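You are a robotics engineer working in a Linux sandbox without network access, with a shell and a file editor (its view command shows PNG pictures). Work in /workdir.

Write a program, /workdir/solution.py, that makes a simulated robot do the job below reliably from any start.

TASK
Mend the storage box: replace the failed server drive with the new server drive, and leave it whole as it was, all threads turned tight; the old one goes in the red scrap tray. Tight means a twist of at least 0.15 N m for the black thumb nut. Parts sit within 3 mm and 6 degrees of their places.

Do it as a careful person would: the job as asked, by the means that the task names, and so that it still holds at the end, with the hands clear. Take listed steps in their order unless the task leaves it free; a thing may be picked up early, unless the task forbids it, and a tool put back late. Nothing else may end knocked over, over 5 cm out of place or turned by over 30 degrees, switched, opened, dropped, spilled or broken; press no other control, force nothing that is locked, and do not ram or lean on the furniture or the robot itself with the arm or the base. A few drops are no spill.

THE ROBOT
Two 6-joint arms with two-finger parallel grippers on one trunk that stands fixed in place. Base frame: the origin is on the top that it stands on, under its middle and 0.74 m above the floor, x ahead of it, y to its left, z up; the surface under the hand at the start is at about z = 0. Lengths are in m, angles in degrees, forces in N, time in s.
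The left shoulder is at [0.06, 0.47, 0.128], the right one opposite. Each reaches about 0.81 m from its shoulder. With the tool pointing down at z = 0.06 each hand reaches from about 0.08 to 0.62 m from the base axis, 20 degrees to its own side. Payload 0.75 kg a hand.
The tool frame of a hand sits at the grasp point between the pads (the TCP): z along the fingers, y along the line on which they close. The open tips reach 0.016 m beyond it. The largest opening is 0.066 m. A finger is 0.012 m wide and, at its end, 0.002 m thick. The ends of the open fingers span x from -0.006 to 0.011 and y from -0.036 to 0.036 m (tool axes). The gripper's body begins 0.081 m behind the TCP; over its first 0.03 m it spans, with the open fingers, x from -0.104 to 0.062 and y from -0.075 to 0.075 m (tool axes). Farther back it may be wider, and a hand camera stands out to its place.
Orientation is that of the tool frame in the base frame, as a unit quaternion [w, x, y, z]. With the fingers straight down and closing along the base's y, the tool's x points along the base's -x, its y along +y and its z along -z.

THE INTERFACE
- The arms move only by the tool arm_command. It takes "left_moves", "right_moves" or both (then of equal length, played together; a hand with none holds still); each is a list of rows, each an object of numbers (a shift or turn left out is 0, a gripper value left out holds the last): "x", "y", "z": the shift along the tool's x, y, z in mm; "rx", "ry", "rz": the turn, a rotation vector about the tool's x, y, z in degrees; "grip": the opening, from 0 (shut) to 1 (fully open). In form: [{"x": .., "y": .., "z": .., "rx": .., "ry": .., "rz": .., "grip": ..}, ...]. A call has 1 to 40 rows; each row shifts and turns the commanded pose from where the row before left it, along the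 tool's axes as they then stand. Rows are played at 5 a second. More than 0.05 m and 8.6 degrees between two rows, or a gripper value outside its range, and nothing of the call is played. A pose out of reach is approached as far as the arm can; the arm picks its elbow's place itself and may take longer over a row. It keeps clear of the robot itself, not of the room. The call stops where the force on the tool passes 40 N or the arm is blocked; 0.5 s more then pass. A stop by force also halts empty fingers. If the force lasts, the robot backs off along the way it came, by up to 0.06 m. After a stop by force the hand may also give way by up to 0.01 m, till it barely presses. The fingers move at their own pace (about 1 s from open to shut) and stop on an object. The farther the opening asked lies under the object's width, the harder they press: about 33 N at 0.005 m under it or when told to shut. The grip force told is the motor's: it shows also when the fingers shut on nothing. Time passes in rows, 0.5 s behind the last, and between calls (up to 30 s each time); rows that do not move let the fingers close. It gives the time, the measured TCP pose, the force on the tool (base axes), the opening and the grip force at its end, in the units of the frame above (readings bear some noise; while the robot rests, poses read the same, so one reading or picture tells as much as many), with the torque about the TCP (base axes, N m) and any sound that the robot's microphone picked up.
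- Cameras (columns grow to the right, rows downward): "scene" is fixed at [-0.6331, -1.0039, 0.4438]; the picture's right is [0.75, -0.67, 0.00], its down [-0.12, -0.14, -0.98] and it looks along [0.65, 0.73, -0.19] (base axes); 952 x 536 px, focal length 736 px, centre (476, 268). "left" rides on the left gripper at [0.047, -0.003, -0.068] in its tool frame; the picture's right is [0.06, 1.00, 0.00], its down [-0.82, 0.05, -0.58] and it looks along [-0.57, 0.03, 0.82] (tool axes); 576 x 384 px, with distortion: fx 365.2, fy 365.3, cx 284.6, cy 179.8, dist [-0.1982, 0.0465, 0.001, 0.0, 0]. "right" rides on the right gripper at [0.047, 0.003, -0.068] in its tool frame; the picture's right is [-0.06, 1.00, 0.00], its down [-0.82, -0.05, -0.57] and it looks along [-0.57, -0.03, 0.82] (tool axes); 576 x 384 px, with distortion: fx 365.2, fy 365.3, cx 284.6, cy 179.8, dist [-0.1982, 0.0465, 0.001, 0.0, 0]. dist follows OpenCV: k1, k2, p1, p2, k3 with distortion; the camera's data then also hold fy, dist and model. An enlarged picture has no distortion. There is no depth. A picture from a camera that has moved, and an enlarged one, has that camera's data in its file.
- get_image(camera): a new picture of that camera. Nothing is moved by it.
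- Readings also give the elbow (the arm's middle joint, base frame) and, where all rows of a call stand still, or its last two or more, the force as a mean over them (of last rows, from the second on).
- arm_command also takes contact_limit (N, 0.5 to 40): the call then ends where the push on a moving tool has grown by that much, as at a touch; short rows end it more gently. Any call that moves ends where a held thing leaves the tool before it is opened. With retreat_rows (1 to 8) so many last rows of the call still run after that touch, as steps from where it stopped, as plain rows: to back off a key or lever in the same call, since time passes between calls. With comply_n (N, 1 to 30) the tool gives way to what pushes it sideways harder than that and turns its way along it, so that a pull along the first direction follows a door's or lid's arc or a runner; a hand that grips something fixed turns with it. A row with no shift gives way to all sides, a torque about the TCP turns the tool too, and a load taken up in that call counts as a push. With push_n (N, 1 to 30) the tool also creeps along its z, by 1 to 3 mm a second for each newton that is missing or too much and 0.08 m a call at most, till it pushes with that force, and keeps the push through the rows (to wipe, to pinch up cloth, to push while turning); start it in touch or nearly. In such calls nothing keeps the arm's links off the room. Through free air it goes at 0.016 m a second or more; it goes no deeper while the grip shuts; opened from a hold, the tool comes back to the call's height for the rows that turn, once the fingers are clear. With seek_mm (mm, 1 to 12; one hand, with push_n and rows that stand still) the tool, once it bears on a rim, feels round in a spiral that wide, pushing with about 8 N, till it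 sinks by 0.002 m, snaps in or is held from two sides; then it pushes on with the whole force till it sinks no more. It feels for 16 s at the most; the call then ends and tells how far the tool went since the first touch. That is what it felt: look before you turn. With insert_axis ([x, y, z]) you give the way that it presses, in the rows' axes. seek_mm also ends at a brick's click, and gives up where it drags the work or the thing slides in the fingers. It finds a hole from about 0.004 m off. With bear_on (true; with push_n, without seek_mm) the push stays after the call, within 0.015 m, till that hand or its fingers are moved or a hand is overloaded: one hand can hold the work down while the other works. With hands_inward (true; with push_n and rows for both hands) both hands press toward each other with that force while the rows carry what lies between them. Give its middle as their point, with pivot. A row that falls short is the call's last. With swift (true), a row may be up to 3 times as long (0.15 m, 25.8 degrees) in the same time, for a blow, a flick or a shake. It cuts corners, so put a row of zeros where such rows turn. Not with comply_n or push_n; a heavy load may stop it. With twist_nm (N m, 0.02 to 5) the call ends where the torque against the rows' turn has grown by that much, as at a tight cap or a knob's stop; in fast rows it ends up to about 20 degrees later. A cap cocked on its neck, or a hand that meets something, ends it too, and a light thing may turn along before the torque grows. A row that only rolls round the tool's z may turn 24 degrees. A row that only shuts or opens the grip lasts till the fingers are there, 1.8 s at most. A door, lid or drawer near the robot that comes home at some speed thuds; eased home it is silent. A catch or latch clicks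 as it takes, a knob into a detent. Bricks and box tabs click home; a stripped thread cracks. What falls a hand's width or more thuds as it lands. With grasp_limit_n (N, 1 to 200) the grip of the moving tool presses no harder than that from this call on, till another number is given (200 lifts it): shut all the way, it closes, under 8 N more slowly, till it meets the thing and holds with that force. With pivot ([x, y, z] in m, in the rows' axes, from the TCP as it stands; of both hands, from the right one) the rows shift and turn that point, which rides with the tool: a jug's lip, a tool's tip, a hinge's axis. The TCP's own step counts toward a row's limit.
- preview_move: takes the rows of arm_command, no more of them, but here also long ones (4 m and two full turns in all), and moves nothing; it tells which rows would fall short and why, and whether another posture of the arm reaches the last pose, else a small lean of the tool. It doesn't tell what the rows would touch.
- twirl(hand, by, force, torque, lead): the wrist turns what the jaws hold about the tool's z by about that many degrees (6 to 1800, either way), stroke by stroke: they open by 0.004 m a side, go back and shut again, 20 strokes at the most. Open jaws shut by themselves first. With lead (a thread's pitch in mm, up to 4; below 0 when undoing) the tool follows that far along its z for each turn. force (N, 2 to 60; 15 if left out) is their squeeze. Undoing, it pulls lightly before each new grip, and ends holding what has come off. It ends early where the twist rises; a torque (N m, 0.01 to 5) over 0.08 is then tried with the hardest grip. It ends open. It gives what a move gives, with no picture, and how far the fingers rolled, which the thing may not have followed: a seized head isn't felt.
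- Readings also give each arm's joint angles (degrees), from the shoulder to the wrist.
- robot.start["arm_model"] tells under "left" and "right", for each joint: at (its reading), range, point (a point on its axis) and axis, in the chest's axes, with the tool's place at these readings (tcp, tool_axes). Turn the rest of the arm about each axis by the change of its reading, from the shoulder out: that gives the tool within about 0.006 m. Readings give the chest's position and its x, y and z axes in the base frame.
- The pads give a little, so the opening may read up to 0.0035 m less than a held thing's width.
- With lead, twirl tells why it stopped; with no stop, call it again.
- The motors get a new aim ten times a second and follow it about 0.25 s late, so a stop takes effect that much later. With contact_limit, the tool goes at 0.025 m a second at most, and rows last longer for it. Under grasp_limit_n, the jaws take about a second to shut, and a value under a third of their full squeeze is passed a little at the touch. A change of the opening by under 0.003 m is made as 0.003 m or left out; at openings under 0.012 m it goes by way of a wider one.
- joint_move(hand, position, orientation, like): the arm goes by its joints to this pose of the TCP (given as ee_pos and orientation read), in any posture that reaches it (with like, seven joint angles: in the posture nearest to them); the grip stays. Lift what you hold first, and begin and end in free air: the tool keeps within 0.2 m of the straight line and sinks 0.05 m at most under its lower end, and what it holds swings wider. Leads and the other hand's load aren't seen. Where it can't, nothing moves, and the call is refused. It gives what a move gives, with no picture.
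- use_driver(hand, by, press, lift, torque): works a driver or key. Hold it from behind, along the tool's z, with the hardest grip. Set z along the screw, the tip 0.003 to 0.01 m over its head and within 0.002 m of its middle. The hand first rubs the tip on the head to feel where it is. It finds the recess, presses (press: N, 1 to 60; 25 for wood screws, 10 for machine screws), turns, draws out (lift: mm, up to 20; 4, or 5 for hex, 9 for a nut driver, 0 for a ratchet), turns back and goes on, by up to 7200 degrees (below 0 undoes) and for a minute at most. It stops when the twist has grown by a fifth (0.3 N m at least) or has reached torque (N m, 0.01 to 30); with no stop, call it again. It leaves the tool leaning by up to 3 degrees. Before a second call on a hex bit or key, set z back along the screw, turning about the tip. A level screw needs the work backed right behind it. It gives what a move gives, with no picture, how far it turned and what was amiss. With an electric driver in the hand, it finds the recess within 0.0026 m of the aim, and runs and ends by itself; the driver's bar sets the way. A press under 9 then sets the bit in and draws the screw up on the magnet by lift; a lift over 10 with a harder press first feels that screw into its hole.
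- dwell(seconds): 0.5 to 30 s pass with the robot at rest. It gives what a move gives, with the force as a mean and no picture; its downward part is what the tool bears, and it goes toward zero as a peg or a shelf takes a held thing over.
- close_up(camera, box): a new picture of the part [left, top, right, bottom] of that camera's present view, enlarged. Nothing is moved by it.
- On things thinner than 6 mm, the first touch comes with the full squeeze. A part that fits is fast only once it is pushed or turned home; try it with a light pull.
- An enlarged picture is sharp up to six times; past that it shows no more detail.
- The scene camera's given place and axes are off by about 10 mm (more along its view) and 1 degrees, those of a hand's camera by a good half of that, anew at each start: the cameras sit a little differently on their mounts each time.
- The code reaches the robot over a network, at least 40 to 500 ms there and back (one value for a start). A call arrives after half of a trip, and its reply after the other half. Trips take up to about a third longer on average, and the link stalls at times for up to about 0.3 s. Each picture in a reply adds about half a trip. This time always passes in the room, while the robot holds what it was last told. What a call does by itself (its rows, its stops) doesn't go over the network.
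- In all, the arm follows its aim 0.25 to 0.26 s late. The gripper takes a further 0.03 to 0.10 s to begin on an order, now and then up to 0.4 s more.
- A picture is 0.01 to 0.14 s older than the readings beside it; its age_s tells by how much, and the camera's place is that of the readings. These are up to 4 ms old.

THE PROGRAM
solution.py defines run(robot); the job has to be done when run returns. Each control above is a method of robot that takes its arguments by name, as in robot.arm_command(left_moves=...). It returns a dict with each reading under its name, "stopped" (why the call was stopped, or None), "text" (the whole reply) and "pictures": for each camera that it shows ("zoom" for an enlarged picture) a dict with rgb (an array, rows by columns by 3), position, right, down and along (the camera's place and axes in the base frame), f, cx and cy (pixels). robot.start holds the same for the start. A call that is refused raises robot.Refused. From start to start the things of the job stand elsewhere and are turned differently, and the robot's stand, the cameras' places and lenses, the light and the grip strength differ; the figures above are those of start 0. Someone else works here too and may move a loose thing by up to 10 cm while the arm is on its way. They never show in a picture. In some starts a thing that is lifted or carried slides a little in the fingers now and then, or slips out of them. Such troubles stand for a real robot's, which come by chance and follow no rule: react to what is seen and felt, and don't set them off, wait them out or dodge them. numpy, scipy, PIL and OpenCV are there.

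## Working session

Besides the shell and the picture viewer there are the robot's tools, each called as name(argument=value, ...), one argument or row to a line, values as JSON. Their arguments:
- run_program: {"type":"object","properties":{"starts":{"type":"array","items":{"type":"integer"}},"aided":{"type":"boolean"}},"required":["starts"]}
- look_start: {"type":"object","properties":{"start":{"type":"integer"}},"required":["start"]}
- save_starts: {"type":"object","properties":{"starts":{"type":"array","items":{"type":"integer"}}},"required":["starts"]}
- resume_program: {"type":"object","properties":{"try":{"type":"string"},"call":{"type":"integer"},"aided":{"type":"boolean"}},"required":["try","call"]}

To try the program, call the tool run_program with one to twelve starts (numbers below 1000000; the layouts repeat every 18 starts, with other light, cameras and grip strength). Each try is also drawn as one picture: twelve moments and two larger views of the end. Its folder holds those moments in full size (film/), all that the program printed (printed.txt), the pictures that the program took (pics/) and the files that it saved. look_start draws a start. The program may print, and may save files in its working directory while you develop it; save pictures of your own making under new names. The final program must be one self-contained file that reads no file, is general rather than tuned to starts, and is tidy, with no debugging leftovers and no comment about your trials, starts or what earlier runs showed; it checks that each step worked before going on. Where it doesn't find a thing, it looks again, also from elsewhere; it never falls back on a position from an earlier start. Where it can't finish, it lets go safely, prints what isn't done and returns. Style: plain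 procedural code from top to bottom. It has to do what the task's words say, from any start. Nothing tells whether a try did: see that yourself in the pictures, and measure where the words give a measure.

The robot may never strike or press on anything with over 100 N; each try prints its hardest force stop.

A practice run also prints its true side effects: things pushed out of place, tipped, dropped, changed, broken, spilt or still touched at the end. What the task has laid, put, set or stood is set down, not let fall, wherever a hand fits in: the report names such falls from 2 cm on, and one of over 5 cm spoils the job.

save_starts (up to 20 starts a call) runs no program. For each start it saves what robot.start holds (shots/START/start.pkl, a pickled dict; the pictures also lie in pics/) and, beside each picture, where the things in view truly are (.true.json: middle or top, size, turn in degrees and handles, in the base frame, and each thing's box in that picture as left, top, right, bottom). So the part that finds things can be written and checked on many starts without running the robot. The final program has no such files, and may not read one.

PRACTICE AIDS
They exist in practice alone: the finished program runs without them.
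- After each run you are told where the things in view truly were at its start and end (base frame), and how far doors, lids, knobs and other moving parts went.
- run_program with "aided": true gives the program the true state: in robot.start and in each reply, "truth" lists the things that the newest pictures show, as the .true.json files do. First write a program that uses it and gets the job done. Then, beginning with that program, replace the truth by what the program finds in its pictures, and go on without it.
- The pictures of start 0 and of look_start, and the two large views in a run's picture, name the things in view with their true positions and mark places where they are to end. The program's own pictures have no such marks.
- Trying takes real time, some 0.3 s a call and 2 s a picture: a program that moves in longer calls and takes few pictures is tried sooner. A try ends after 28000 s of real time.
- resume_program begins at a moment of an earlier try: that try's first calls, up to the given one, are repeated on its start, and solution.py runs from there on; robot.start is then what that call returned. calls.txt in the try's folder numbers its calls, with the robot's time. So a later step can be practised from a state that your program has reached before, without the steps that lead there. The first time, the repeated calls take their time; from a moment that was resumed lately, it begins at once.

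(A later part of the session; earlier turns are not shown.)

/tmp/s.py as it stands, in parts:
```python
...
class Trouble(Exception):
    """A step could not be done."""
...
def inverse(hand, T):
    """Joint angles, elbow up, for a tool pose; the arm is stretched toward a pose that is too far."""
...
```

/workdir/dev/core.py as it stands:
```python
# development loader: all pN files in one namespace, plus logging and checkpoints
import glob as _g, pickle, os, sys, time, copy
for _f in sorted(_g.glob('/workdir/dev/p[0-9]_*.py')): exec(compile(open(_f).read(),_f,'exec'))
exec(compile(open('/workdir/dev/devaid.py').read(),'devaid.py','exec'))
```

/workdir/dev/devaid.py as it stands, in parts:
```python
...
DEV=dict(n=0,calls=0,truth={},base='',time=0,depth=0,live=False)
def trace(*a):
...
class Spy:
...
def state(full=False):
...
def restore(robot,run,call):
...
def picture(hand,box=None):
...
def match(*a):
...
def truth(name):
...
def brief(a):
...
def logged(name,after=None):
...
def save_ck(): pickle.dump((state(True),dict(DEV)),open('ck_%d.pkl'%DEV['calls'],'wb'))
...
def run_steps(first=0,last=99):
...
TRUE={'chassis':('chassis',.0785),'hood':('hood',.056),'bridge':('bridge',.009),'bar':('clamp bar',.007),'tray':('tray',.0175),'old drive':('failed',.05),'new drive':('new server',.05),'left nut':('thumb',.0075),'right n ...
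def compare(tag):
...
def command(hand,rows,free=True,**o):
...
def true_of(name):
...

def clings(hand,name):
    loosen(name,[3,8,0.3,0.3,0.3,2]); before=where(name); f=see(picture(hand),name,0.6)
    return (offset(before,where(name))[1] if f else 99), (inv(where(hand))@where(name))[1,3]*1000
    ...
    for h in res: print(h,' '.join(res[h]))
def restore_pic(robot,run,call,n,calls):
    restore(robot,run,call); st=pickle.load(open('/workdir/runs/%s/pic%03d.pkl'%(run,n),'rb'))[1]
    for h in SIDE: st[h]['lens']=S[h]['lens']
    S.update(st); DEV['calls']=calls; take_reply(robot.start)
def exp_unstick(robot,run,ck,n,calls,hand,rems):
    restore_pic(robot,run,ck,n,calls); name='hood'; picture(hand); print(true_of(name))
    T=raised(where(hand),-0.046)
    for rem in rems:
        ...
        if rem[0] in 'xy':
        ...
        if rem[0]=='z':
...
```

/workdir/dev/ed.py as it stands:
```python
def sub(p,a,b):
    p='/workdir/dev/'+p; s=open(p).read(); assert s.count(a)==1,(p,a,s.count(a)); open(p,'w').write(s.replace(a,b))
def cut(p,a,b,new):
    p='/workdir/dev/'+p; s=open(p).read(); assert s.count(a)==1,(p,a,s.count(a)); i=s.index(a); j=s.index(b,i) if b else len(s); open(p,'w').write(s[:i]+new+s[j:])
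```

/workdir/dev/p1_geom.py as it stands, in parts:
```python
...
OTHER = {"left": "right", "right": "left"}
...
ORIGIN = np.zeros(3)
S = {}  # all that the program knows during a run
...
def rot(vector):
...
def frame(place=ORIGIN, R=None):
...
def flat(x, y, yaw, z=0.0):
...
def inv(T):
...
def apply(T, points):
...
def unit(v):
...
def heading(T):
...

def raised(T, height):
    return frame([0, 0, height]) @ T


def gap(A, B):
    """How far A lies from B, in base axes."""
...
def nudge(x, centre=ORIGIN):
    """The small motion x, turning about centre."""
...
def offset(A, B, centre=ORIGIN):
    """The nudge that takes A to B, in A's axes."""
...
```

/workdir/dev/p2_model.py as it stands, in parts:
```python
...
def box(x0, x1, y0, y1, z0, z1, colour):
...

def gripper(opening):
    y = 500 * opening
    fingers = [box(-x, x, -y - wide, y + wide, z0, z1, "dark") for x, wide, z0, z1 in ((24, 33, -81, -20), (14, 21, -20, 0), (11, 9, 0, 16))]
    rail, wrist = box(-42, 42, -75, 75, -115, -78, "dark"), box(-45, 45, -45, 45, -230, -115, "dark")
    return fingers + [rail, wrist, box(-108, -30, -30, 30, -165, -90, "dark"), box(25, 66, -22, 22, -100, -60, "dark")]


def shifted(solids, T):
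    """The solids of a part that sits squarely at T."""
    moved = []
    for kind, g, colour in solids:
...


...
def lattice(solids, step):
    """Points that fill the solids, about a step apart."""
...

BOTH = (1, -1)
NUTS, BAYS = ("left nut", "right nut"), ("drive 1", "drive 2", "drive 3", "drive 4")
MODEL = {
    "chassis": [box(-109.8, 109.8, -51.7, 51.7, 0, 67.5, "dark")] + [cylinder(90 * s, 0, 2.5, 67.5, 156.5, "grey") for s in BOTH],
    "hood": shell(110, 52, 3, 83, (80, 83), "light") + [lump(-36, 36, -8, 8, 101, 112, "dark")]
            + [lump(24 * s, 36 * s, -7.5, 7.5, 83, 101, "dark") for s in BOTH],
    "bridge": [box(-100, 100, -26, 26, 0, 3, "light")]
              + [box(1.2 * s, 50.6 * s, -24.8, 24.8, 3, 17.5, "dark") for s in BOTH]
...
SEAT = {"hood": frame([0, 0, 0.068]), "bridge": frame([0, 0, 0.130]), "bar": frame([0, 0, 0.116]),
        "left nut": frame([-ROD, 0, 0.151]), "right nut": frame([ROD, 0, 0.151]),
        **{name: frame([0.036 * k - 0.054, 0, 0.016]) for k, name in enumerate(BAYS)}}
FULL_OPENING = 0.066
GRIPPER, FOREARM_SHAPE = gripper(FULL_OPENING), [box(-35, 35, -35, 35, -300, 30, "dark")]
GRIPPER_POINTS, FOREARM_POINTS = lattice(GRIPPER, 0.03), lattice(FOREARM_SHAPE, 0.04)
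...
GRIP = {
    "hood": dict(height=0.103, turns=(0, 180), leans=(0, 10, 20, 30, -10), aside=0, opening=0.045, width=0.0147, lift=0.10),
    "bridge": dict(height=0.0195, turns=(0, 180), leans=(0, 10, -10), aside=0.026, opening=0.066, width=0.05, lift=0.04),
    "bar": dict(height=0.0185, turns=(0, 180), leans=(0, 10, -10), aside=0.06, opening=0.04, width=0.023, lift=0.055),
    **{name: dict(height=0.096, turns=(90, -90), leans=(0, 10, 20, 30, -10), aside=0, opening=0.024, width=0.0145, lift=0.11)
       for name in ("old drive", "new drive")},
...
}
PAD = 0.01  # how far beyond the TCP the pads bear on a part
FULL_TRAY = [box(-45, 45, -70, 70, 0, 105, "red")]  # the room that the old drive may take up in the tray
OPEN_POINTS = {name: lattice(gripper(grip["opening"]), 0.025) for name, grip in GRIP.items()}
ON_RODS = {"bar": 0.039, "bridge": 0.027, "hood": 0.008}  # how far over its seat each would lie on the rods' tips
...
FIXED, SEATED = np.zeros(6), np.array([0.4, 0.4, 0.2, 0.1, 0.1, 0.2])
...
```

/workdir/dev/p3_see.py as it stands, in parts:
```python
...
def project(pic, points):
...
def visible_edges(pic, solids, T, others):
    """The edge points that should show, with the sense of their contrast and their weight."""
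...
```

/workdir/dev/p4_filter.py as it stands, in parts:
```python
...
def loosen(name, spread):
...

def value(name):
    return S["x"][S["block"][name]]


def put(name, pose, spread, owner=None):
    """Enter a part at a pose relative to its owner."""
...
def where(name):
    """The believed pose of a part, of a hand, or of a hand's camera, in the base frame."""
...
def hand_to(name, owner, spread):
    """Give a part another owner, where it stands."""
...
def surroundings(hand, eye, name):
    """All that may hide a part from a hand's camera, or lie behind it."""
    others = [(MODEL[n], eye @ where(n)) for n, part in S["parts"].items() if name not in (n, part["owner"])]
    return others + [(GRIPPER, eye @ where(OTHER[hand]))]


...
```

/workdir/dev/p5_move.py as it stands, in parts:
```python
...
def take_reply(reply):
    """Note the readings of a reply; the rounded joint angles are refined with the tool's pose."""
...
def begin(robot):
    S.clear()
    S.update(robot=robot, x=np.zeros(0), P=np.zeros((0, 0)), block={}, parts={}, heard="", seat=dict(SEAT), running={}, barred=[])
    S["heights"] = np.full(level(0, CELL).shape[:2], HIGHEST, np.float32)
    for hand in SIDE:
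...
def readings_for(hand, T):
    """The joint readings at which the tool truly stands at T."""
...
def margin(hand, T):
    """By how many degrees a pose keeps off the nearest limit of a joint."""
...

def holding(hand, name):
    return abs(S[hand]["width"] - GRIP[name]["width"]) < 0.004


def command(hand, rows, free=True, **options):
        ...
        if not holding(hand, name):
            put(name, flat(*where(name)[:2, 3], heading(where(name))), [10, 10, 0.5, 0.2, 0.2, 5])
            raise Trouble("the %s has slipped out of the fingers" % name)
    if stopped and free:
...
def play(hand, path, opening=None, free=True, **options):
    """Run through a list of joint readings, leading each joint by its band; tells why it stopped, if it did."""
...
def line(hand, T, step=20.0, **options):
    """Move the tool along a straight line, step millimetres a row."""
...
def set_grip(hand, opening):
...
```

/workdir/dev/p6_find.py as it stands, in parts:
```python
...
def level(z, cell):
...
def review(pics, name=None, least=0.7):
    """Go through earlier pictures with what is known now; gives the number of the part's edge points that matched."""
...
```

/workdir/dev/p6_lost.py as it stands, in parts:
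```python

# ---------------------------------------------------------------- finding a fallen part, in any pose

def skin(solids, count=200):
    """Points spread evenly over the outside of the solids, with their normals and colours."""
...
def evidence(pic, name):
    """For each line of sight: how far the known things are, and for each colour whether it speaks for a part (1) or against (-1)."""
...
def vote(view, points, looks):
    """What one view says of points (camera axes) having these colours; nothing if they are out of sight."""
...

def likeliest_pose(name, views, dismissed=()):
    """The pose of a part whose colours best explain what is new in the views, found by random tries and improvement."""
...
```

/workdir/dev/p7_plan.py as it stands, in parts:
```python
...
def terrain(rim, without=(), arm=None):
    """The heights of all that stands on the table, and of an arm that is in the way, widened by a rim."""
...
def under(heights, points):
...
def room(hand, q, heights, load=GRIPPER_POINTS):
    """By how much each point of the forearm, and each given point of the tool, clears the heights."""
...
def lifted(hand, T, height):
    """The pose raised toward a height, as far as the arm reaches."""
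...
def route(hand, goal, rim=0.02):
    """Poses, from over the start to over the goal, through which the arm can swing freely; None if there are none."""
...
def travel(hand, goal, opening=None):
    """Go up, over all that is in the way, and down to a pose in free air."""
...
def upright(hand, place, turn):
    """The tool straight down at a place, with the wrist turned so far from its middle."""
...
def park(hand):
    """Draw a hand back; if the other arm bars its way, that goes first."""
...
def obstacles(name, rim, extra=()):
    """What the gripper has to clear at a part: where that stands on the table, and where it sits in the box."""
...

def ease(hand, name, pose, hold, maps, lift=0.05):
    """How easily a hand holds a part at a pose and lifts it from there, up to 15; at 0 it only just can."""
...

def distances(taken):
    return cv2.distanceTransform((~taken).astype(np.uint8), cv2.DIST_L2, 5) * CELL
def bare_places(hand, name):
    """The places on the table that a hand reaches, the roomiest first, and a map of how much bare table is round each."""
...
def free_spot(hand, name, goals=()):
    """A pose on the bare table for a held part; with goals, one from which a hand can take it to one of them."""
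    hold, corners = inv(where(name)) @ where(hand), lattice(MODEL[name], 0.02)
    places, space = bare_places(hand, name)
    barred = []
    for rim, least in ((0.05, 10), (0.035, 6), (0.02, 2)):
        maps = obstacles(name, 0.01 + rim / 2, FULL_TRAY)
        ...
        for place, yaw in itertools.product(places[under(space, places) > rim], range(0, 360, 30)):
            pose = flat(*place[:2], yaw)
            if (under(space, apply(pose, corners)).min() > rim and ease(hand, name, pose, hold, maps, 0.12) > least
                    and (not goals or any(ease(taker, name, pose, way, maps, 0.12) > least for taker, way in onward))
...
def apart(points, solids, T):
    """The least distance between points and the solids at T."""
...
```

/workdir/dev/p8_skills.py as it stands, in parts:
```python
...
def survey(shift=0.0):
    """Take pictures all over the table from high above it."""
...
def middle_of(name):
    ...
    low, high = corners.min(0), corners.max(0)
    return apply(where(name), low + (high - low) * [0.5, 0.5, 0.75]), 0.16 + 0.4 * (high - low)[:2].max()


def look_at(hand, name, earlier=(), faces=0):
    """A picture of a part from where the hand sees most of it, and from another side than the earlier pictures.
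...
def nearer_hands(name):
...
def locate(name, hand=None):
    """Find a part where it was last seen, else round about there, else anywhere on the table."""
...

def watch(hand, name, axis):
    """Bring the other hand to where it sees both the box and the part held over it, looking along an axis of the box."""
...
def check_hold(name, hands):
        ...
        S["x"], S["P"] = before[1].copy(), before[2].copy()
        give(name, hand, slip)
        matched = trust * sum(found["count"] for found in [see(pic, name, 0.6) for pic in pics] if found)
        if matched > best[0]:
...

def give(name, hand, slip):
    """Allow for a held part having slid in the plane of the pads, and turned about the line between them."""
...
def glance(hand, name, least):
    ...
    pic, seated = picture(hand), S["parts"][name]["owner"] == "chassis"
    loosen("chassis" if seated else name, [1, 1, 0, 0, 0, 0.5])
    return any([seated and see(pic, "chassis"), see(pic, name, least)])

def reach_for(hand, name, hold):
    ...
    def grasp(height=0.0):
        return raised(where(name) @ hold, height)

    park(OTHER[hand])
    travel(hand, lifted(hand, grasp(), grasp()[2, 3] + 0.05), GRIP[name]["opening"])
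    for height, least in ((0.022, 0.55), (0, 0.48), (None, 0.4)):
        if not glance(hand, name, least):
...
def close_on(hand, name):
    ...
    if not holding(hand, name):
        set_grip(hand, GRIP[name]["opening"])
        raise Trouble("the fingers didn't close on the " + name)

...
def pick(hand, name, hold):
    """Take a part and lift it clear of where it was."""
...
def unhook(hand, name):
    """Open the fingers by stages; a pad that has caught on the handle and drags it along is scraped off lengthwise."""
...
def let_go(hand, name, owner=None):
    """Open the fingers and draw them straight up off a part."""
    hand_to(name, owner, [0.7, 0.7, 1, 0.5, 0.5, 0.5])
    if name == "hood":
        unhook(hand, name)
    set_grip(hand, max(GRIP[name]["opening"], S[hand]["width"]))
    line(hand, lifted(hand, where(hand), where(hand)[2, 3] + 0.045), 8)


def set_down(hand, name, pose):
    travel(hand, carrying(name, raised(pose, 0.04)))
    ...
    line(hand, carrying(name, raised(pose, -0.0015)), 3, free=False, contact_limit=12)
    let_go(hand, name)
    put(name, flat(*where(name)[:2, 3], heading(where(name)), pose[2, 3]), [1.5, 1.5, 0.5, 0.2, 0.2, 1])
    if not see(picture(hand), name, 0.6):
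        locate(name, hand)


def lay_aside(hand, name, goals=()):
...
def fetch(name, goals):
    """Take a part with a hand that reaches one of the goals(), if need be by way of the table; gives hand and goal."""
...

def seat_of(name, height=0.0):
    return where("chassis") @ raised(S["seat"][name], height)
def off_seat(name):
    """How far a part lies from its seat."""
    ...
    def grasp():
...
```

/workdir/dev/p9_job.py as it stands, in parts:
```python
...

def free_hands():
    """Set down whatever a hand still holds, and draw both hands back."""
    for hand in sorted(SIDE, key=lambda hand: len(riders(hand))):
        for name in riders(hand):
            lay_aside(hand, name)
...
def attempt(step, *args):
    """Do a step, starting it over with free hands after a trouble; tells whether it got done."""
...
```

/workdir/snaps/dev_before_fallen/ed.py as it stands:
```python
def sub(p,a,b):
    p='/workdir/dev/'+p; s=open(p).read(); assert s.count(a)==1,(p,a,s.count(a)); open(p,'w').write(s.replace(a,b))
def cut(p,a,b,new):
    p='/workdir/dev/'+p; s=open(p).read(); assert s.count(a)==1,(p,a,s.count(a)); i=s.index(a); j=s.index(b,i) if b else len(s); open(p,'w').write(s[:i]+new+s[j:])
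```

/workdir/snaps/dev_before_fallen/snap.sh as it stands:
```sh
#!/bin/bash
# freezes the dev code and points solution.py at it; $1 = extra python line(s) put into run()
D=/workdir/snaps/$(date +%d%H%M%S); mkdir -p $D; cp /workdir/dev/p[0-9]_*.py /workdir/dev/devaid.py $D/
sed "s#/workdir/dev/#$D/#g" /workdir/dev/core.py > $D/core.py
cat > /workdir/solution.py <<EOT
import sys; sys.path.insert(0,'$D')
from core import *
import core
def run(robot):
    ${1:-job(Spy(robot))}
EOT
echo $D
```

```bash
cd /workdir; cp -r dev snaps/dev_before_righting
cat > /tmp/e1.py <<'EOF'
from ed import *
# ---- model
cut('p2_model.py','def gripper(opening):','def shifted','''def gripper(opening):
    y, pieces = 500 * opening, ((-24, 24, 33, -81, -20), (-14, 14, 21, -20, 0), (-7, 11, 9, 0, 10), (-4, 9, 4, 10, 16))
    fingers = [box(x0, x1, s * y, s * (y + thick), z0, z1, "dark") for x0, x1, thick, z0, z1 in pieces for s in BOTH]
    rail, wrist = box(-42, 42, -75, 75, -115, -78, "dark"), box(-45, 45, -45, 45, -230, -115, "dark")
    return fingers + [rail, wrist, box(-108, -30, -30, 30, -165, -90, "dark"), box(25, 66, -22, 22, -100, -60, "dark")]


''')
sub('p2_model.py','''BOTH = (1, -1)
NUTS''','''def corners_of(name):
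    """The corners of a part's boxes, and points round the rims of its cylinders."""
    ring = np.array([rot([0, 0, turn])[:2, 0] for turn in range(0, 360, 15)])
    return np.vstack([lattice([(kind, g)], 1) if len(g) == 6 else [np.r_[p, z] for p in g[:2] + g[2] * ring for z in g[3:]]
                      for kind, g, _ in MODEL[name]])


def centre_of(name):
    return (corners_of(name).min(0) + corners_of(name).max(0)) / 2


def resting(name, R):
    """The pose in which a part, turned by R, touches the table with its centre over the origin."""
    return frame(-np.r_[(R @ centre_of(name))[:2], (corners_of(name) @ R[2]).min()], R)


BOTH = (1, -1)
NUTS''')
sub('p2_model.py','''PAD = 0.01 ''','''# Where a fallen part may be pinched: a point, the turn from its y to the line between the pads, and the width there.
PINCHES = {
    "hood": [([0, 0, 106.5], [turn, 0, 0], 14) for turn in (0, 25, -25, 60, -60)] + [([0, 50.5 * s, 14], ORIGIN, 2) for s in BOTH],
    "bridge": [([x, 0, 9.5], ORIGIN, 50) for x in (0, 26, -26)] + [([26 * s, 16 * t, 9], [90, 0, 0], 17) for s in BOTH for t in BOTH],
    "bar": [([x, 0, 8.5], turn, width) for x in (0, 40, -40) for turn, width in ((ORIGIN, 23), ([90, 0, 0], 13))],
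    **{name: [([0, y, z], [0, 0, 90], 14.5) for y in (0, 21, -21) for z in (14, 50, 86)] for name in ("old drive", "new drive")},
    **{name: [([0, 0, 9], [0, 0, turn], 22) for turn in range(0, 180, 30)] for name in NUTS},
}
PAD = 0.01 ''')
sub('p1_geom.py','''def raised(T''','''def tipping(v):
    """The shortest turn that makes the direction v point up."""
    return np.degrees(np.arccos(np.clip(v[2], -1, 1))) * unit(np.array([v[1] + 1e-9, -v[0], 0]))


def raised(T''')
sub('p4_filter.py','''return others + [(GRIPPER, eye @ where(OTHER[hand]))]''','''return others + [(gripper(S[OTHER[hand]]["width"]), eye @ where(OTHER[hand]))]''')
sub('p4_filter.py','''def value(name):''','''def give(name, spread, centre=ORIGIN):
    """Allow for a part having moved by about the spread, in its owner's axes."""
    k, T = S["block"][name], S["parts"][name]["pose"]
    ways = np.array([offset(T, nudge(e, centre) @ T) for e in np.diag(spread) * 0.01]) * 100
    S["P"][np.ix_(k, k)] += ways.T @ ways


def value(name):''')
cut('p8_skills.py','def give(name, hand, slip):','# ------','')
sub('p8_skills.py','''        give(name, hand, slip)
''','''        give(name, slip * np.array([1, 0.1, 1, 0.15, 1.5, 0.15]))  # it slides and turns in the plane of the pads
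''')
# ---- moving
sub('p5_move.py','''seat=dict(SEAT), running={}, barred=[])''','''seat=dict(SEAT), running={}, barred=[])
    S["fallen"] = {}  # the parts that have fallen, each with its width where it is pinched''')
sub('p5_move.py','''def holding(hand, name):
    return abs(S[hand]["width"] - GRIP[name]["width"]) < 0.004
''','''def width_of(name):
    return S["fallen"].get(name, GRIP[name]["width"])


def opening_for(name):
    return min(GRIP[name]["opening"] - GRIP[name]["width"] + width_of(name), FULL_OPENING)


def holding(hand, name):
    return S[hand]["width"] > 0.0005 and abs(S[hand]["width"] - width_of(name)) < 0.004
''')
sub('p5_move.py','''            put(name, flat(*where(name)[:2, 3], heading(where(name))), [10, 10, 0.5, 0.2, 0.2, 5])
''','''            put(name, flat(*where(name)[:2, 3], heading(where(name))), FIXED)
            S["fallen"][name] = GRIP[name]["width"]
''')
# ---- finder
cut('p6_lost.py','def likeliest_pose(',None,'''def pose_judge(name, views):
    """A function that tells, for many centres and turns of a part, how well its colours explain what is new in the views."""
    points, normals, looks = skin(MODEL[name])
    points, ground = points - centre_of(name), terrain(0.01, [name])

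    def worth(places, turns):
        R = turns.as_matrix()
        placed = places[:, None] + points @ R.transpose(0, 2, 1)
        afloat = (placed[..., 2] - under(ground, placed.reshape(-1, 3)).reshape(len(R), -1)).min(1)
        total = -3000 * (np.maximum(-0.002 - placed[..., 2].min(1), 0) + np.maximum(afloat - 0.005, 0))
        for view in views:
            facing = np.einsum("nij,ni->nj", R, unit(inv(view[0])[:3, 3] - places)) @ normals.T
            Q = apply(view[0], places)[:, None] + points @ (view[0][:3, :3] @ R).transpose(0, 2, 1)
            total += (np.maximum(facing, 0) * vote(view, Q, looks)).sum(1)
        return total

    return worth


def likely_poses(name, views, spots):
    """The poses of a part near one of the spots that suit the views best: the best of all, and then its like on other sides."""
    rng, (points, _, looks) = np.random.default_rng(len(views)), skin(MODEL[name])
    gain = sum(vote(view, apply(view[0], spots)[:, None], np.unique(looks)).max(1) for view in views)
    spots = spots[np.argsort(-gain)[:400]]
    worth = pose_judge(name, [view for view in views if np.abs(vote(view, apply(view[0], spots), looks[0])).sum() > 3])
    square, points = Rotation.create_group("O"), points - centre_of(name)

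    def varied(parents, spread):
        scale = spread * rng.random((len(parents), 1))**1.5
        return (places[parents] + rng.normal(size=(len(parents), 3)) * scale * (0.008 + 0.2 * points.max()),
                Rotation.from_rotvec(rng.normal(size=(len(parents), 3)) * scale * 0.35) * turns[parents])

    turns = Rotation.from_euler("z", rng.uniform(0, 7, (4000, 1))) * square[rng.integers(24, size=4000)]
    places = spots[(len(spots) * rng.random(4000)**2).astype(int)] - turns.apply(points[rng.integers(len(points), size=4000)])
    for spread in np.geomspace(1.2, 0.3, 7):
        places, turns = varied(rng.choice(np.argsort(-worth(places, turns))[:int(60 * spread)], 900), spread)
    best = worth(places, turns).argmax()
    places, turns, best = np.tile(places[best], (24, 1)), turns[best] * square, np.arange(24)
    for spread in np.geomspace(0.8, 0.1, 10):
        places, turns = varied(np.repeat(best, 40), spread)
        worths = worth(places, turns)
        best = 40 * np.arange(24) + worths.reshape(24, 40).argmax(1)
    trace('likely', np.sort(worths[best])[::-1][:12].round().astype(int))
    return [frame(places[k], turns[k].as_matrix()) @ frame(-centre_of(name))
            for k in best[np.argsort(-worths[best])] if worths[k] > 0.75 * worths.max() or worths[k] == worths.max()]


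def alike(name, A, B):
    """Whether two poses of a part look much the same; a nut is round, and all parts look the same from the back."""
    same = np.abs(A[:3, 0] @ B[:3, 0]) > 0.95 or name in NUTS
    return same and A[:3, 2] @ B[:3, 2] > 0.95 and np.linalg.norm(apply(A, centre_of(name)) - apply(B, centre_of(name))) < 0.008


def lying(name, T):
    """The nearest pose in which a part lies squarely on the table."""
    k = np.abs(T[2, :3]).argmax()
    return frame(apply(T, centre_of(name)) * [1, 1, 0]) @ resting(name, rot(tipping(T[:3, k] * np.sign(T[2, k]))) @ T[:3, :3])


def choose_pose(name, pics, poses):
    """Enter a fallen part at that of the poses at which its edges match best; tells whether they match well."""
    guesses = [(lying(name, T), [4, 4, 0.5, 0.3, 0.3, 6], 1) for T in poses if alike(name, T, lying(name, T))]
    guesses += [(T, [4, 4, 4, 6, 6, 6], 0.85) for T in poses]
    if np.linalg.norm(gap(poses[0], seat_of(name))[:2]) < 100:
        guesses.append((seat_of(name), [2, 2, 1, 0.5, 0.5, 1], 1))
    start, best = (S["x"], S["P"]), (-np.inf,)
    for k, (T, spread, trust) in enumerate(guesses):
        if any(alike(name, T, other[0]) and trust == other[2] for other in guesses[:k]):
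            continue
        S["x"], S["P"] = start[0].copy(), start[1].copy()
        put(name, T, FIXED)
        give(name, spread, apply(T, centre_of(name)))
        review(pics, name, 0.5)
        worth = trust * np.mean([agreement(pic, name) for pic in pics])
        trace('guess', brief(T), '%.2f' % T[2, 2], '->', brief(where(name)), '%.2f' % where(name)[2, 2], 'worth %.3f' % worth)
        if worth > best[0]:
            best = (worth, S["x"], S["P"], S["parts"][name])
    S["x"], S["P"], S["parts"][name] = best[1:]
    review(pics)
    return best[0] > 0.5


def agreement(pic, name):
    """The share of a part's edges that a picture shows where they should be."""
    solids, others = MODEL[name], surroundings(pic["hand"], pic["eye"], name)
    found = match(pic, lambda T: visible_edges(pic, solids, T, others), pic["eye"] @ where(name), centre_of(name), np.eye(6) / 2)
    return found["score"] if found else 0.3


SIGHTS = np.linspace(-1.05, 1.05, 271)
''')
EOF
PYTHONPATH=/workdir/dev python3 /tmp/e1.py; cd dev; python3 -c "
from core import *
print(len(GRIPPER_POINTS), len(OPEN_POINTS['bar']), centre_of('hood'), resting('left nut', rot([90,0,0])))"; python3 -c "import scipy; print(scipy.__version__)"
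```

```text
420 510 [0.  0.  0.1] [[ 1.  0.  0. -0.]
 [ 0.  0. -1.  0.]
 [ 0.  1.  0.  0.]
 [ 0.  0.  0.  1.]]
1.16.1
```

```bash
cd /workdir; cat > /tmp/e2.py <<'EOF'
from ed import *
# ---- planning
cut('p7_plan.py','def ease(hand','def distances','''def pinches(name):
    """The ways to pinch a fallen part, as tool poses in its frame, each with the part's width there."""
    found = []
    for point, turn, width in PINCHES[name]:
        points = lattice(gripper(min(width + 10, 66) / 1000), 0.01)
        for lean, back in itertools.product(range(0, 360, 9), (0, 180)):
            hold = frame(np.array(point) / 1000, rot(turn) @ rot([0, lean, 0])) @ flat(0, 0, back, -PAD) @ frame([-0.002, 0, 0])
            if apart(apply(hold, points), MODEL[name], np.eye(4)) > 0.001:
                found.append((hold, width / 1000))
    return found


def headroom(T, heights=None):
    """By how much a gripper at T clears the heights, or the bare table; its far parts are given more room."""
    points = apply(T, GRIPPER_POINTS)
    return (points[:, 2] + 0.05 * (GRIPPER_POINTS[:, 2] - 0.016) - (0 if heights is None else under(heights, points))).min()


def stance(name, hold):
    """How a part in this hold is best let go on the table, and its worth: most if it gets upright, else less the lower its top.

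    Where the gripper would meet the table, the part is let go leaning by as much as it rights itself.
    """
    if name not in S["fallen"]:
        return 1, np.eye(4)
    best = (-2, None)
    for up in [np.array([0, 0, 1.0]), np.array([0, 0, -1.0])] + [rot([0, 0, turn])[0] for turn in SIDES[name]]:
        R = rot(tipping(up))
        ease_off = unit(tipping(-(R @ hold[:3, :3])[:, 2]))
        for lean in np.arange(0, TOPPLE[name] * (1 if up[2] else 0.3) + 1, 5):
            pose = resting(name, rot(lean * ease_off) @ R)
            if headroom(pose @ hold) > -0.001:
                best = max(best, (up[2] - lean / 200 - (pose @ hold)[2, 2] / 10, pose), key=lambda found: found[0])
                break
    return best


def ease(hand, name, pose, hold, maps, lift=0.05):
    """How easily a hand holds a part at a pose and lifts it from there, up to 15; at 0 it only just can."""
    T, in_box = pose @ hold, pose[2, 3] > 0.012 and name not in S["fallen"]
    reach = min(margin(hand, T), margin(hand, raised(T, GRIP[name]["lift"] if in_box else lift)), margin(hand, backed(name, T, 0.04)), 15)
    return reach if reach < 0 else min(reach, 1000 * room(hand, inverse(hand, T), maps[int(in_box)], OPEN_POINTS[name]).min())


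def backed(name, T, distance):
    """The tool pose from which the hand comes in to a part: straight above, or along the fingers to a fallen one."""
    return T @ frame([0, 0, -distance]) if name in S["fallen"] else raised(T, distance)


def choose_pinch(name):
    """The hand, hold and width with which a fallen part is taken best, so as to set it down nearer to upright."""
    pose, heights, best = where(name), terrain(0.004, [name]), (-np.inf, None)
    maps = obstacles(name, 0.004)
    for hold, width in pinches(name):
        if headroom(pose @ hold, heights) > -0.001:
            gain = stance(name, hold)[0] + (pose @ hold)[2, 2] / -10 - np.linalg.norm(apply(hold, [0, 0, PAD]) - centre_of(name))
            for hand in SIDE:
                start = ease(hand, name, pose, hold, maps)
                if start > 1 and gain + start / 100 > best[0]:
                    best = (gain + start / 100, (hand, hold, width))
    if not best[1]:
        raise Trouble("the fallen %s is out of reach" % name)
    return best[1]


''')
sub('p7_plan.py','''    hold, corners = inv(where(name)) @ where(hand), lattice(MODEL[name], 0.02)
    places, space = bare_places(hand, name)
    barred = []
''','''    hold, corners = inv(where(name)) @ where(hand), lattice(MODEL[name], 0.02)
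    places, space = bare_places(hand, name)
    lie, barred = stance(name, hold)[1], []
''')
sub('p7_plan.py','''            pose = flat(*place[:2], yaw)
''','''            pose = flat(*place[:2], yaw) @ lie
''')
sub('p2_model.py','''PAD = 0.01 ''','''# The sides that each can stand on, as turns about its z, and how far it may lean and still come down on its foot.
SIDES = {"hood": (0, 90, 180, 270), "bridge": (), **{name: (90, 270) for name in ("bar", "old drive", "new drive")},
         **{name: range(0, 360, 30) for name in NUTS}}
TOPPLE = {"hood": 30, "bridge": 45, "bar": 45, "old drive": 0, "new drive": 0, **{name: 35 for name in NUTS}}
PAD = 0.01 ''')
# ---- skills
sub('p8_skills.py','''    return apply(where(name), low + (high - low) * [0.5, 0.5, 0.75]), 0.16 + 0.4 * (high - low)[:2].max()
''','''    distance = 0.3 if name in NUTS and name in S["fallen"] else 0.16 + 0.4 * (high - low)[:2].max()
    return apply(where(name), low + (high - low) * [0.5, 0.5, 0.75]), distance
''')
sub('p8_skills.py','''def watch(hand''','''def inspect(name):
    """Pictures of a fallen part from four sides, enlarged if it is small in them."""
    pics, place = [], apply(where(name), centre_of(name))
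    for hand in np.repeat(nearer_hands(name), 4):
        for pic in look_at(hand, name, pics) if len(pics) < 4 else ():
            middle = np.clip(project(pic, apply(pic["eye"], place)), 60, np.array(pic["rgb"].shape[1::-1]) - 60)
            pics.append(picture(hand, np.r_[middle - 60, middle + 60]) if name in NUTS else pic)
    return pics


def find_fallen(name, known):
    """Find a fallen part in whatever pose; unless its place is known roughly, the whole table is searched for it."""
    spots, views = np.vstack([level(z, 0.01).reshape(-1, 3) for z in np.arange(0.008, 0.22, 0.016)]), []
    for _ in range(5):
        if not known and not views:
            for hand in SIDE:
                park(hand)
            loosen("chassis", [3, 3, 0, 0, 0, 2])
            pics = survey()
            review(pics, "chassis")
            views = [evidence(pic, name) for pic in pics]
        if not known:
            put(name, likely_poses(name, views, spots)[0], FIXED)
        pics = inspect(name)
        near = np.linalg.norm((spots - apply(where(name), centre_of(name)))[:, :2], axis=1) < 0.05
        if pics and choose_pose(name, pics, likely_poses(name, [evidence(pic, name) for pic in pics], spots[near])):
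            return
        spots, known = spots[known | ~near], False
    raise Trouble("the fallen %s can't be found" % name)


def watch(hand''')
sub('p8_skills.py','''    loosen("chassis" if seated else name, [1, 1, 0, 0, 0, 0.5])
''','''    give("chassis" if seated else name, [1, 1, 0, 0, 0, 0.5], where("chassis" if seated else name)[:3, 3])
''')
sub('p8_skills.py','''        return raised(where(name) @ hold, height)

    park(OTHER[hand])
    travel(hand, lifted(hand, grasp(), grasp()[2, 3] + 0.05), GRIP[name]["opening"])
''','''        return backed(name, where(name) @ hold, height)

    park(OTHER[hand])
    travel(hand, grasp(0.04) if name in S["fallen"] else lifted(hand, grasp(), grasp()[2, 3] + 0.05), opening_for(name))
''')
sub('p8_skills.py','''        set_grip(hand, GRIP[name]["opening"])
        raise Trouble("the fingers didn't''','''        set_grip(hand, opening_for(name))
        raise Trouble("the fingers didn't''')
sub('p8_skills.py','''    if name == "hood":
        unhook(hand, name)
    set_grip(hand, max(GRIP[name]["opening"], S[hand]["width"]))
    line(hand, lifted(hand, where(hand), where(hand)[2, 3] + 0.045), 8)
''','''    if name == "hood" and name not in S["fallen"]:
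        unhook(hand, name)
    set_grip(hand, max(opening_for(name), S[hand]["width"]))
    T = where(hand)
    line(hand, backed(name, T, 0.04) if name in S["fallen"] else lifted(hand, T, T[2, 3] + 0.045), 8)
''')
sub('p8_skills.py','''    let_go(hand, name)
    put(name, flat(*where(name)[:2, 3], heading(where(name)), pose[2, 3]), [1.5, 1.5, 0.5, 0.2, 0.2, 1])
    if not see(picture(hand), name, 0.6):
        locate(name, hand)
''','''    let_go(hand, name)
    if name not in S["fallen"]:
        put(name, flat(*where(name)[:2, 3], heading(where(name)), pose[2, 3]), [1.5, 1.5, 0.5, 0.2, 0.2, 1])
        if not see(picture(hand), name, 0.6):
            locate(name, hand)
''')
sub('p8_skills.py','''def seat_of(name''','''def in_tray(name):
    return (np.abs(apply(inv(where("tray")) @ where(name), centre_of(name))) < [0.062, 0.077, 0.06]).all()


def recover(name):
    """Find a fallen part and turn it over, by stages if need be, till it stands upright on the table or lies in its place."""
    for stage in range(5):
        find_fallen(name, stage > 0)
        if alike(name, where(name), seat_of(name)) and abs(off_seat(name)[2]) < 3:
            hand_to(name, "chassis", FIXED)
        if S["parts"][name]["owner"] or alike(name, where(name), flat(*where(name)[:2, 3], heading(where(name)))) or name == "old drive" and in_tray(name):
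            del S["fallen"][name]
            return
        hand, hold, S["fallen"][name] = choose_pinch(name)
        pick(hand, name, hold)
        lay_aside(hand, name)
    raise Trouble("the fallen %s can't be set upright" % name)


def seat_of(name''')
sub('p9_job.py','''                free_hands()
            step(*args)''','''                free_hands()
                for name in list(S["fallen"]):
                    recover(name)
            step(*args)''')
EOF
PYTHONPATH=/workdir/dev python3 /tmp/e2.py; cd dev; export OMP_NUM_THREADS=1 OPENBLAS_NUM_THREADS=1; cat > t_pinch.py <<'EOF'
import time,sys
from core import *
restore(None,'045_start81',354); S['fallen']={}
for n in S['parts']: print(n,brief(where(n)),end='; ')
print()
rng=np.random.default_rng(0)
for name,Rs in (('left nut',([90,0,0],[180,0,0])),('bar',([90,0,0],[180,0,0])),('bridge',([180,0,0],)),('hood',([90,0,0],[147,0,0],[0,90,0])),('new drive',([90,0,0],))):
    if len(sys.argv)>1 and name not in sys.argv[1:]: continue
    home=where(name); S['fallen']={name:GRIP[name]['width']}
    for v in Rs:
        for yaw in (0,90,180,270):
            put(name,flat(*home[:2,3],yaw)@resting(name,rot(v)),FIXED); t=time.time()
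            try: hand,hold,w=choose_pinch(name)
            except Trouble as e: print(name,v,yaw,e); continue
            worth,lie=stance(name,hold); T=where(name)@hold
            print(name,v,yaw,hand,'w%.0f'%(w*1000),'pick tilt %.0f'%np.degrees(np.arccos(-T[2,2])),'-> part tilt %.0f, tool tilt %.0f'%(np.degrees(np.arccos(lie[2,2])),np.degrees(np.arccos(-(lie@hold)[2,2]))),'worth %.2f'%worth,'%.1fs'%(time.time()-t),flush=True)
    put(name,home,FIXED)
EOF
python3 t_pinch.py
```

```text
chassis (214 -59 0 y-107 t0); hood (472 -660 0 y30 t0); left nut (429 182 0 y0 t0); right nut (350 -582 0 y0 t0); tray (191 195 -0 y-90 t0); new drive (155 -295 4 y-90 t0); holder (155 -295 -0 y-90 t0); bridge (351 -340 0 y60 t0); bar (170 -740 0 y0 t0); drive 1 (230 -7 16 y-107 t0); drive 2 (219 -42 16 y-107 t0); drive 4 (199 -111 16 y-107 t0); old drive (209 -76 16 y-107 t0); 
left nut [90, 0, 0] 0 left w22 pick tilt 36 -> part tilt 5, tool tilt 49 worth 1.04 2.9s
left nut [90, 0, 0] 90 left w22 pick tilt 27 -> part tilt 15, tool tilt 48 worth 0.99 2.9s
left nut [90, 0, 0] 180 left w22 pick tilt 45 -> part tilt 0, tool tilt 45 worth 1.07 3.0s
left nut [90, 0, 0] 270 left w22 pick tilt 45 -> part tilt 5, tool tilt 40 worth 1.05 2.8s
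left nut [180, 0, 0] 0 left w22 pick tilt 0 -> part tilt 180, tool tilt 0 worth -0.90 2.2s
left nut [180, 0, 0] 90 left w22 pick tilt 0 -> part tilt 180, tool tilt 0 worth -0.90 2.2s
left nut [180, 0, 0] 180 left w22 pick tilt 0 -> part tilt 180, tool tilt 0 worth -0.90 2.2s
left nut [180, 0, 0] 270 left w22 pick tilt 0 -> part tilt 180, tool tilt 0 worth -0.90 2.1s
bar [90, 0, 0] 0 right w13 pick tilt 36 -> part tilt 35, tool tilt 55 worth 0.88 1.2s
bar [90, 0, 0] 90 right w13 pick tilt 36 -> part tilt 35, tool tilt 55 worth 0.88 1.2s
bar [90, 0, 0] 180 right w13 pick tilt 36 -> part tilt 35, tool tilt 55 worth 0.88 1.1s
bar [90, 0, 0] 270 right w13 pick tilt 36 -> part tilt 35, tool tilt 55 worth 0.88 1.1s
bar [180, 0, 0] 0 right w23 pick tilt 0 -> part tilt 180, tool tilt 0 worth -0.90 0.3s
bar [180, 0, 0] 90 right w23 pick tilt 0 -> part tilt 180, tool tilt 0 worth -0.90 0.3s
bar [180, 0, 0] 180 right w23 pick tilt 0 -> part tilt 180, tool tilt 0 worth -0.90 0.3s
bar [180, 0, 0] 270 right w23 pick tilt 0 -> part tilt 180, tool tilt 0 worth -0.90 0.3s
bridge [180, 0, 0] 0 right w50 pick tilt 0 -> part tilt 180, tool tilt 0 worth -0.90 2.2s
bridge [180, 0, 0] 90 right w50 pick tilt 36 -> part tilt 45, tool tilt 99 worth 0.76 2.7s
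bridge [180, 0, 0] 180 right w50 pick tilt 0 -> part tilt 180, tool tilt 0 worth -0.90 2.2s
bridge [180, 0, 0] 270 right w50 pick tilt 36 -> part tilt 45, tool tilt 99 worth 0.76 2.7s
hood [90, 0, 0] 0 right w14 pick tilt 66 -> part tilt 0, tool tilt 30 worth 1.09 1.0s
hood [90, 0, 0] 90 right w2 pick tilt 90 -> part tilt 90, tool tilt 36 worth 0.08 1.1s
hood [90, 0, 0] 180 right w14 pick tilt 65 -> part tilt 0, tool tilt 26 worth 1.09 1.1s
hood [90, 0, 0] 270 right w14 pick tilt 65 -> part tilt 0, tool tilt 25 worth 1.09 0.9s
hood [147, 0, 0] 0 right w2 pick tilt 42 -> part tilt 90, tool tilt 63 worth 0.05 1.2s
hood [147, 0, 0] 90 right w2 pick tilt 60 -> part tilt 90, tool tilt 36 worth 0.08 1.5s
hood [147, 0, 0] 180 right w2 pick tilt 60 -> part tilt 90, tool tilt 36 worth 0.08 1.5s
hood [147, 0, 0] 270 right w2 pick tilt 42 -> part tilt 90, tool tilt 63 worth 0.05 1.2s
hood [0, 90, 0] 0 right w2 pick tilt 36 -> part tilt 90, tool tilt 36 worth 0.08 1.3s
hood [0, 90, 0] 90 right w14 pick tilt 36 -> part tilt 0, tool tilt 54 worth 1.06 1.4s
hood [0, 90, 0] 180 right w14 pick tilt 45 -> part tilt 0, tool tilt 45 worth 1.07 1.5s
hood [0, 90, 0] 270 right w14 pick tilt 45 -> part tilt 0, tool tilt 50 worth 1.06 1.7s
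new drive [90, 0, 0] 0 right w14 pick tilt 18 -> part tilt 0, tool tilt 72 worth 1.03 0.7s
new drive [90, 0, 0] 90 right w14 pick tilt 45 -> part tilt 0, tool tilt 45 worth 1.07 1.3s
new drive [90, 0, 0] 180 right w14 pick tilt 36 -> part tilt 0, tool tilt 54 worth 1.06 0.7s
new drive [90, 0, 0] 270 right w14 pick tilt 18 -> part tilt 0, tool tilt 72 worth 1.03 1.3s
```

```bash
cd /workdir; cat > /tmp/e3.py <<'EOF'
from ed import *
cut('p2_model.py','# Where a fallen part may be pinched','PAD = 0.01','''# For a fallen part: where it may be pinched (a point, the turn from its y to the line between the pads, the width there),
# the sides that it can stand on (as turns about its z), and how far it may lean when it is set on its foot.
ACROSS, THROUGH = ORIGIN, np.array([90, 0, 0])
PINCHES = {
    "hood": [([0, 0, 106.5], [turn, 0, 0], 14) for turn in (0, 25, -25, 60, -60)] + [([0, 50.5 * s, 14], ACROSS, 2) for s in BOTH],
    "bridge": [([x, 0, 9.5], ACROSS, 50) for x in (0, 35, -35)] + [([26 * s, 16 * t, 9], THROUGH, 17) for s in BOTH for t in BOTH],
    "bar": [([x, 0, z], turn, width) for x in (0, 45, -45) for z, turn, width in ((8.5, ACROSS, 23), (6, ACROSS, 23), (7, THROUGH, 13))],
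    **{name: [([0, y, z], [0, 0, 90], 14.5) for y in (0, 21, -21) for z in (14, 50, 86)] for name in ("old drive", "new drive")},
    **{name: [([0, 0, z], [0, 0, turn], 22) for z in (6.5, 9) for turn in range(0, 180, 30)] for name in NUTS},
}
SIDES = {"hood": (0, 90, 180, 270), "bridge": (), **{name: (90, 270) for name in ("bar", "old drive", "new drive")},
         **{name: range(0, 360, 30) for name in NUTS}}
TOPPLE = {"hood": 10, "bridge": 60, "bar": 60, "old drive": 0, "new drive": 0, **{name: 35 for name in NUTS}}
''')
sub('p7_plan.py','''        for lean in np.arange(0, TOPPLE[name] * (1 if up[2] else 0.3) + 1, 5):
            pose = resting(name, rot(lean * ease_off) @ R)
            if headroom(pose @ hold) > -0.001:
''','''        for lean in range(0, 1 + (TOPPLE[name] if up[2] > 0 else 15 * (name in NUTS)), 5):
            pose = resting(name, rot(lean * ease_off) @ R)
            if headroom(pose @ hold) > -0.001 and (pose @ hold)[2, 2] < -0.05:
''')
sub('p7_plan.py','''(up[2] - lean / 200 - (pose @ hold)[2, 2] / 10, pose)''','''(up[2] - lean / 200 - (pose @ hold)[2, 2] / 5, pose)''')
sub('p8_skills.py','''def set_down(hand''','''def tip_down(hand, name):
    """Lower a part that leans on one end, in an arc about that end; it turns between the pads as the tool comes upright."""
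    T, corners = where(hand) @ frame([0, 0, PAD]), apply(where(name), corners_of(name))
    foot, turn, back = corners[corners[:, 2].argmin()], tipping(where(name)[:3, 2]), tipping(-T[:3, 2])
    path = [frame(apply(nudge(np.r_[ORIGIN, share * turn], foot), T[:3, 3]), rot(0.7 * share * back) @ T[:3, :3])
            for share in np.linspace(0, 0.95, 25)]
    put(name, inv(path[-1] @ frame([0, 0, -PAD])) @ nudge(np.r_[ORIGIN, 0.95 * turn], foot) @ where(name), SEATED, hand)
    play(hand, [readings_for(hand, pose @ frame([0, 0, -PAD])) for pose in path], free=False)


def set_down(hand''')
sub('p8_skills.py','''    let_go(hand, name)
    if name not in''','''    if pose[2, 2] > 0 and abs(pose[2, 0]) > 0.2 and name in ON_RODS:
        tip_down(hand, name)
    let_go(hand, name)
    if name not in''')
EOF
PYTHONPATH=/workdir/dev python3 /tmp/e3.py; cd dev; export OMP_NUM_THREADS=1 OPENBLAS_NUM_THREADS=1; python3 t_pinch.py "left nut" bar bridge | cut -c1-110
```

```text
chassis (214 -59 0 y-107 t0); hood (472 -660 0 y30 t0); left nut (429 182 0 y0 t0); right nut (350 -582 0 y0 t
left nut [90, 0, 0] 0 left w22 pick tilt 36 -> part tilt 5, tool tilt 49 worth 1.11 6.6s
left nut [90, 0, 0] 90 left w22 pick tilt 27 -> part tilt 15, tool tilt 48 worth 1.06 6.2s
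left nut [90, 0, 0] 180 left w22 pick tilt 45 -> part tilt 0, tool tilt 45 worth 1.14 6.6s
left nut [90, 0, 0] 270 left w22 pick tilt 45 -> part tilt 5, tool tilt 40 worth 1.13 6.1s
left nut [180, 0, 0] 0 left w22 pick tilt 45 -> part tilt 90, tool tilt 45 worth 0.14 10.4s
left nut [180, 0, 0] 90 left w22 pick tilt 45 -> part tilt 90, tool tilt 45 worth 0.14 10.6s
left nut [180, 0, 0] 180 left w22 pick tilt 45 -> part tilt 90, tool tilt 45 worth 0.14 10.8s
left nut [180, 0, 0] 270 left w22 pick tilt 45 -> part tilt 90, tool tilt 45 worth 0.14 10.7s
bar [90, 0, 0] 0 right w13 pick tilt 36 -> part tilt 35, tool tilt 55 worth 0.94 0.9s
bar [90, 0, 0] 90 right w13 pick tilt 36 -> part tilt 35, tool tilt 55 worth 0.94 0.8s
bar [90, 0, 0] 180 right w13 pick tilt 36 -> part tilt 35, tool tilt 55 worth 0.94 0.9s
bar [90, 0, 0] 270 right w13 pick tilt 36 -> part tilt 35, tool tilt 55 worth 0.94 0.9s
bar [180, 0, 0] 0 right w23 pick tilt 36 -> part tilt 60, tool tilt 84 worth 0.72 1.0s
bar [180, 0, 0] 90 right w23 pick tilt 36 -> part tilt 60, tool tilt 84 worth 0.72 1.0s
bar [180, 0, 0] 180 right w23 pick tilt 36 -> part tilt 60, tool tilt 84 worth 0.72 1.0s
bar [180, 0, 0] 270 right w23 pick tilt 36 -> part tilt 60, tool tilt 84 worth 0.72 1.1s
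bridge [180, 0, 0] 0 right w50 pick tilt 36 -> part tilt 60, tool tilt 84 worth 0.72 2.6s
bridge [180, 0, 0] 90 right w50 pick tilt 45 -> part tilt 50, tool tilt 85 worth 0.77 3.4s
bridge [180, 0, 0] 180 right w50 pick tilt 36 -> part tilt 60, tool tilt 84 worth 0.72 2.7s
bridge [180, 0, 0] 270 right w50 pick tilt 45 -> part tilt 50, tool tilt 85 worth 0.77 3.5s
```

```bash
cd /workdir/dev; python3 - <<'EOF'
s=open('devaid.py').read()
i=s.index('def clings(hand,name)'); j=s.index('def restore_pic'); k=s.index('def exp_unstick(')
s=s[:i]+s[j:k]
s+='''
_choose_pose=choose_pose
def choose_pose(name,pics,poses):
    DEV['tries']=DEV.get('tries',0)+1; st=state(True); r=_choose_pose(name,pics,poses)
    if DEV['live']:
        c=apply(where(name),centre_of(name)); ts=truth(TRUE[name][0]); t=min(ts,key=lambda t:np.linalg.norm(t['centre']-c)) if ts else None
        pickle.dump((name,[(p['n'],p['eye']) for p in pics],poses,st,t),open('case%03d.pkl'%pics[0]['n'],'wb'))
        msg='[p%d %s t%.0f/%s e%s]'%(pics[0]['n'],'ok' if r else 'no',np.degrees(np.arccos(np.clip(where(name)[2,2],-1,1))),t and t['tilt'],t and '%.0f'%(1000*np.linalg.norm(t['centre']-c)))
        trace('FOUND',name,msg,t and t['centre']); print(msg,end=' ')
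    return r
for _n in 'find_fallen recover tip_down'.split(): logged(_n)
logged('choose_pinch',lambda *a:'')
def toss(name,rng,tilts=(50,110)):
    hand,_=fetch(name,tuple); spot=free_spot(hand,name); hold=inv(where(name))@where(hand)
    for k in range(300):
        a=rng.uniform(0,7); R=rot([0,0,rng.uniform(0,360)])@rot(rng.uniform(*tilts)*np.array([np.cos(a),np.sin(a),0]))
        T=flat(*spot[:2,3],0)@resting(name,R)@hold; T=raised(T,max(0.03,0.03-headroom(T)))
        if margin(hand,T)>5 and margin(hand,raised(T,0.05))>3 and headroom(T,terrain(0.03,[name]))>0.01 and route(hand,T): break
    else: T=raised(spot,0.1)@hold
    travel(hand,T); take_reply(S['robot'].arm_command(**{hand+'_moves':[{'grip':1}]+[{'x':0}]*3}))
    try: command(hand,[{'grip':1}])
    except Trouble: pass
    line(hand,lifted(hand,where(hand),where(hand)[2,3]+0.05),free=False)
def exp_falls(robot,names,upto=9):
    begin(Spy(robot)); run_steps(0,upto); rng=np.random.default_rng(int(1e4*abs(robot.start['left_ee_pos'][0]))); lost=set()
    for name in names:
        if name in lost or name not in S['parts']: continue
        print(name,end=': '); trace('==== TOSS',name)
        try: toss(name,rng)
        except (Trouble,robot.Refused) as e: print('toss failed',e); attempt(free_hands); continue
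        for k in range(2):
            try: free_hands(); name in S['fallen'] and recover(name); t=true_of(name); print('done',t and t['tilt']); break
            except (Trouble,robot.Refused) as e: print('TROUBLE #%d p%d'%(DEV['calls'],DEV['n']),e,end='; '); trace('TROUBLE',e); compare('trouble'); save_ck()
        else:
            print(); lost.add(name); S['fallen'].pop(name,None)
            if S['parts'][name]['owner'] in SIDE: return
'''
open('devaid.py','w').write(s)
EOF
./snap.sh "exp_falls(robot,['left nut','right nut','left nut','right nut','bar','bridge','hood','bar'])"
```

```text
/workdir/snaps/29103340
```

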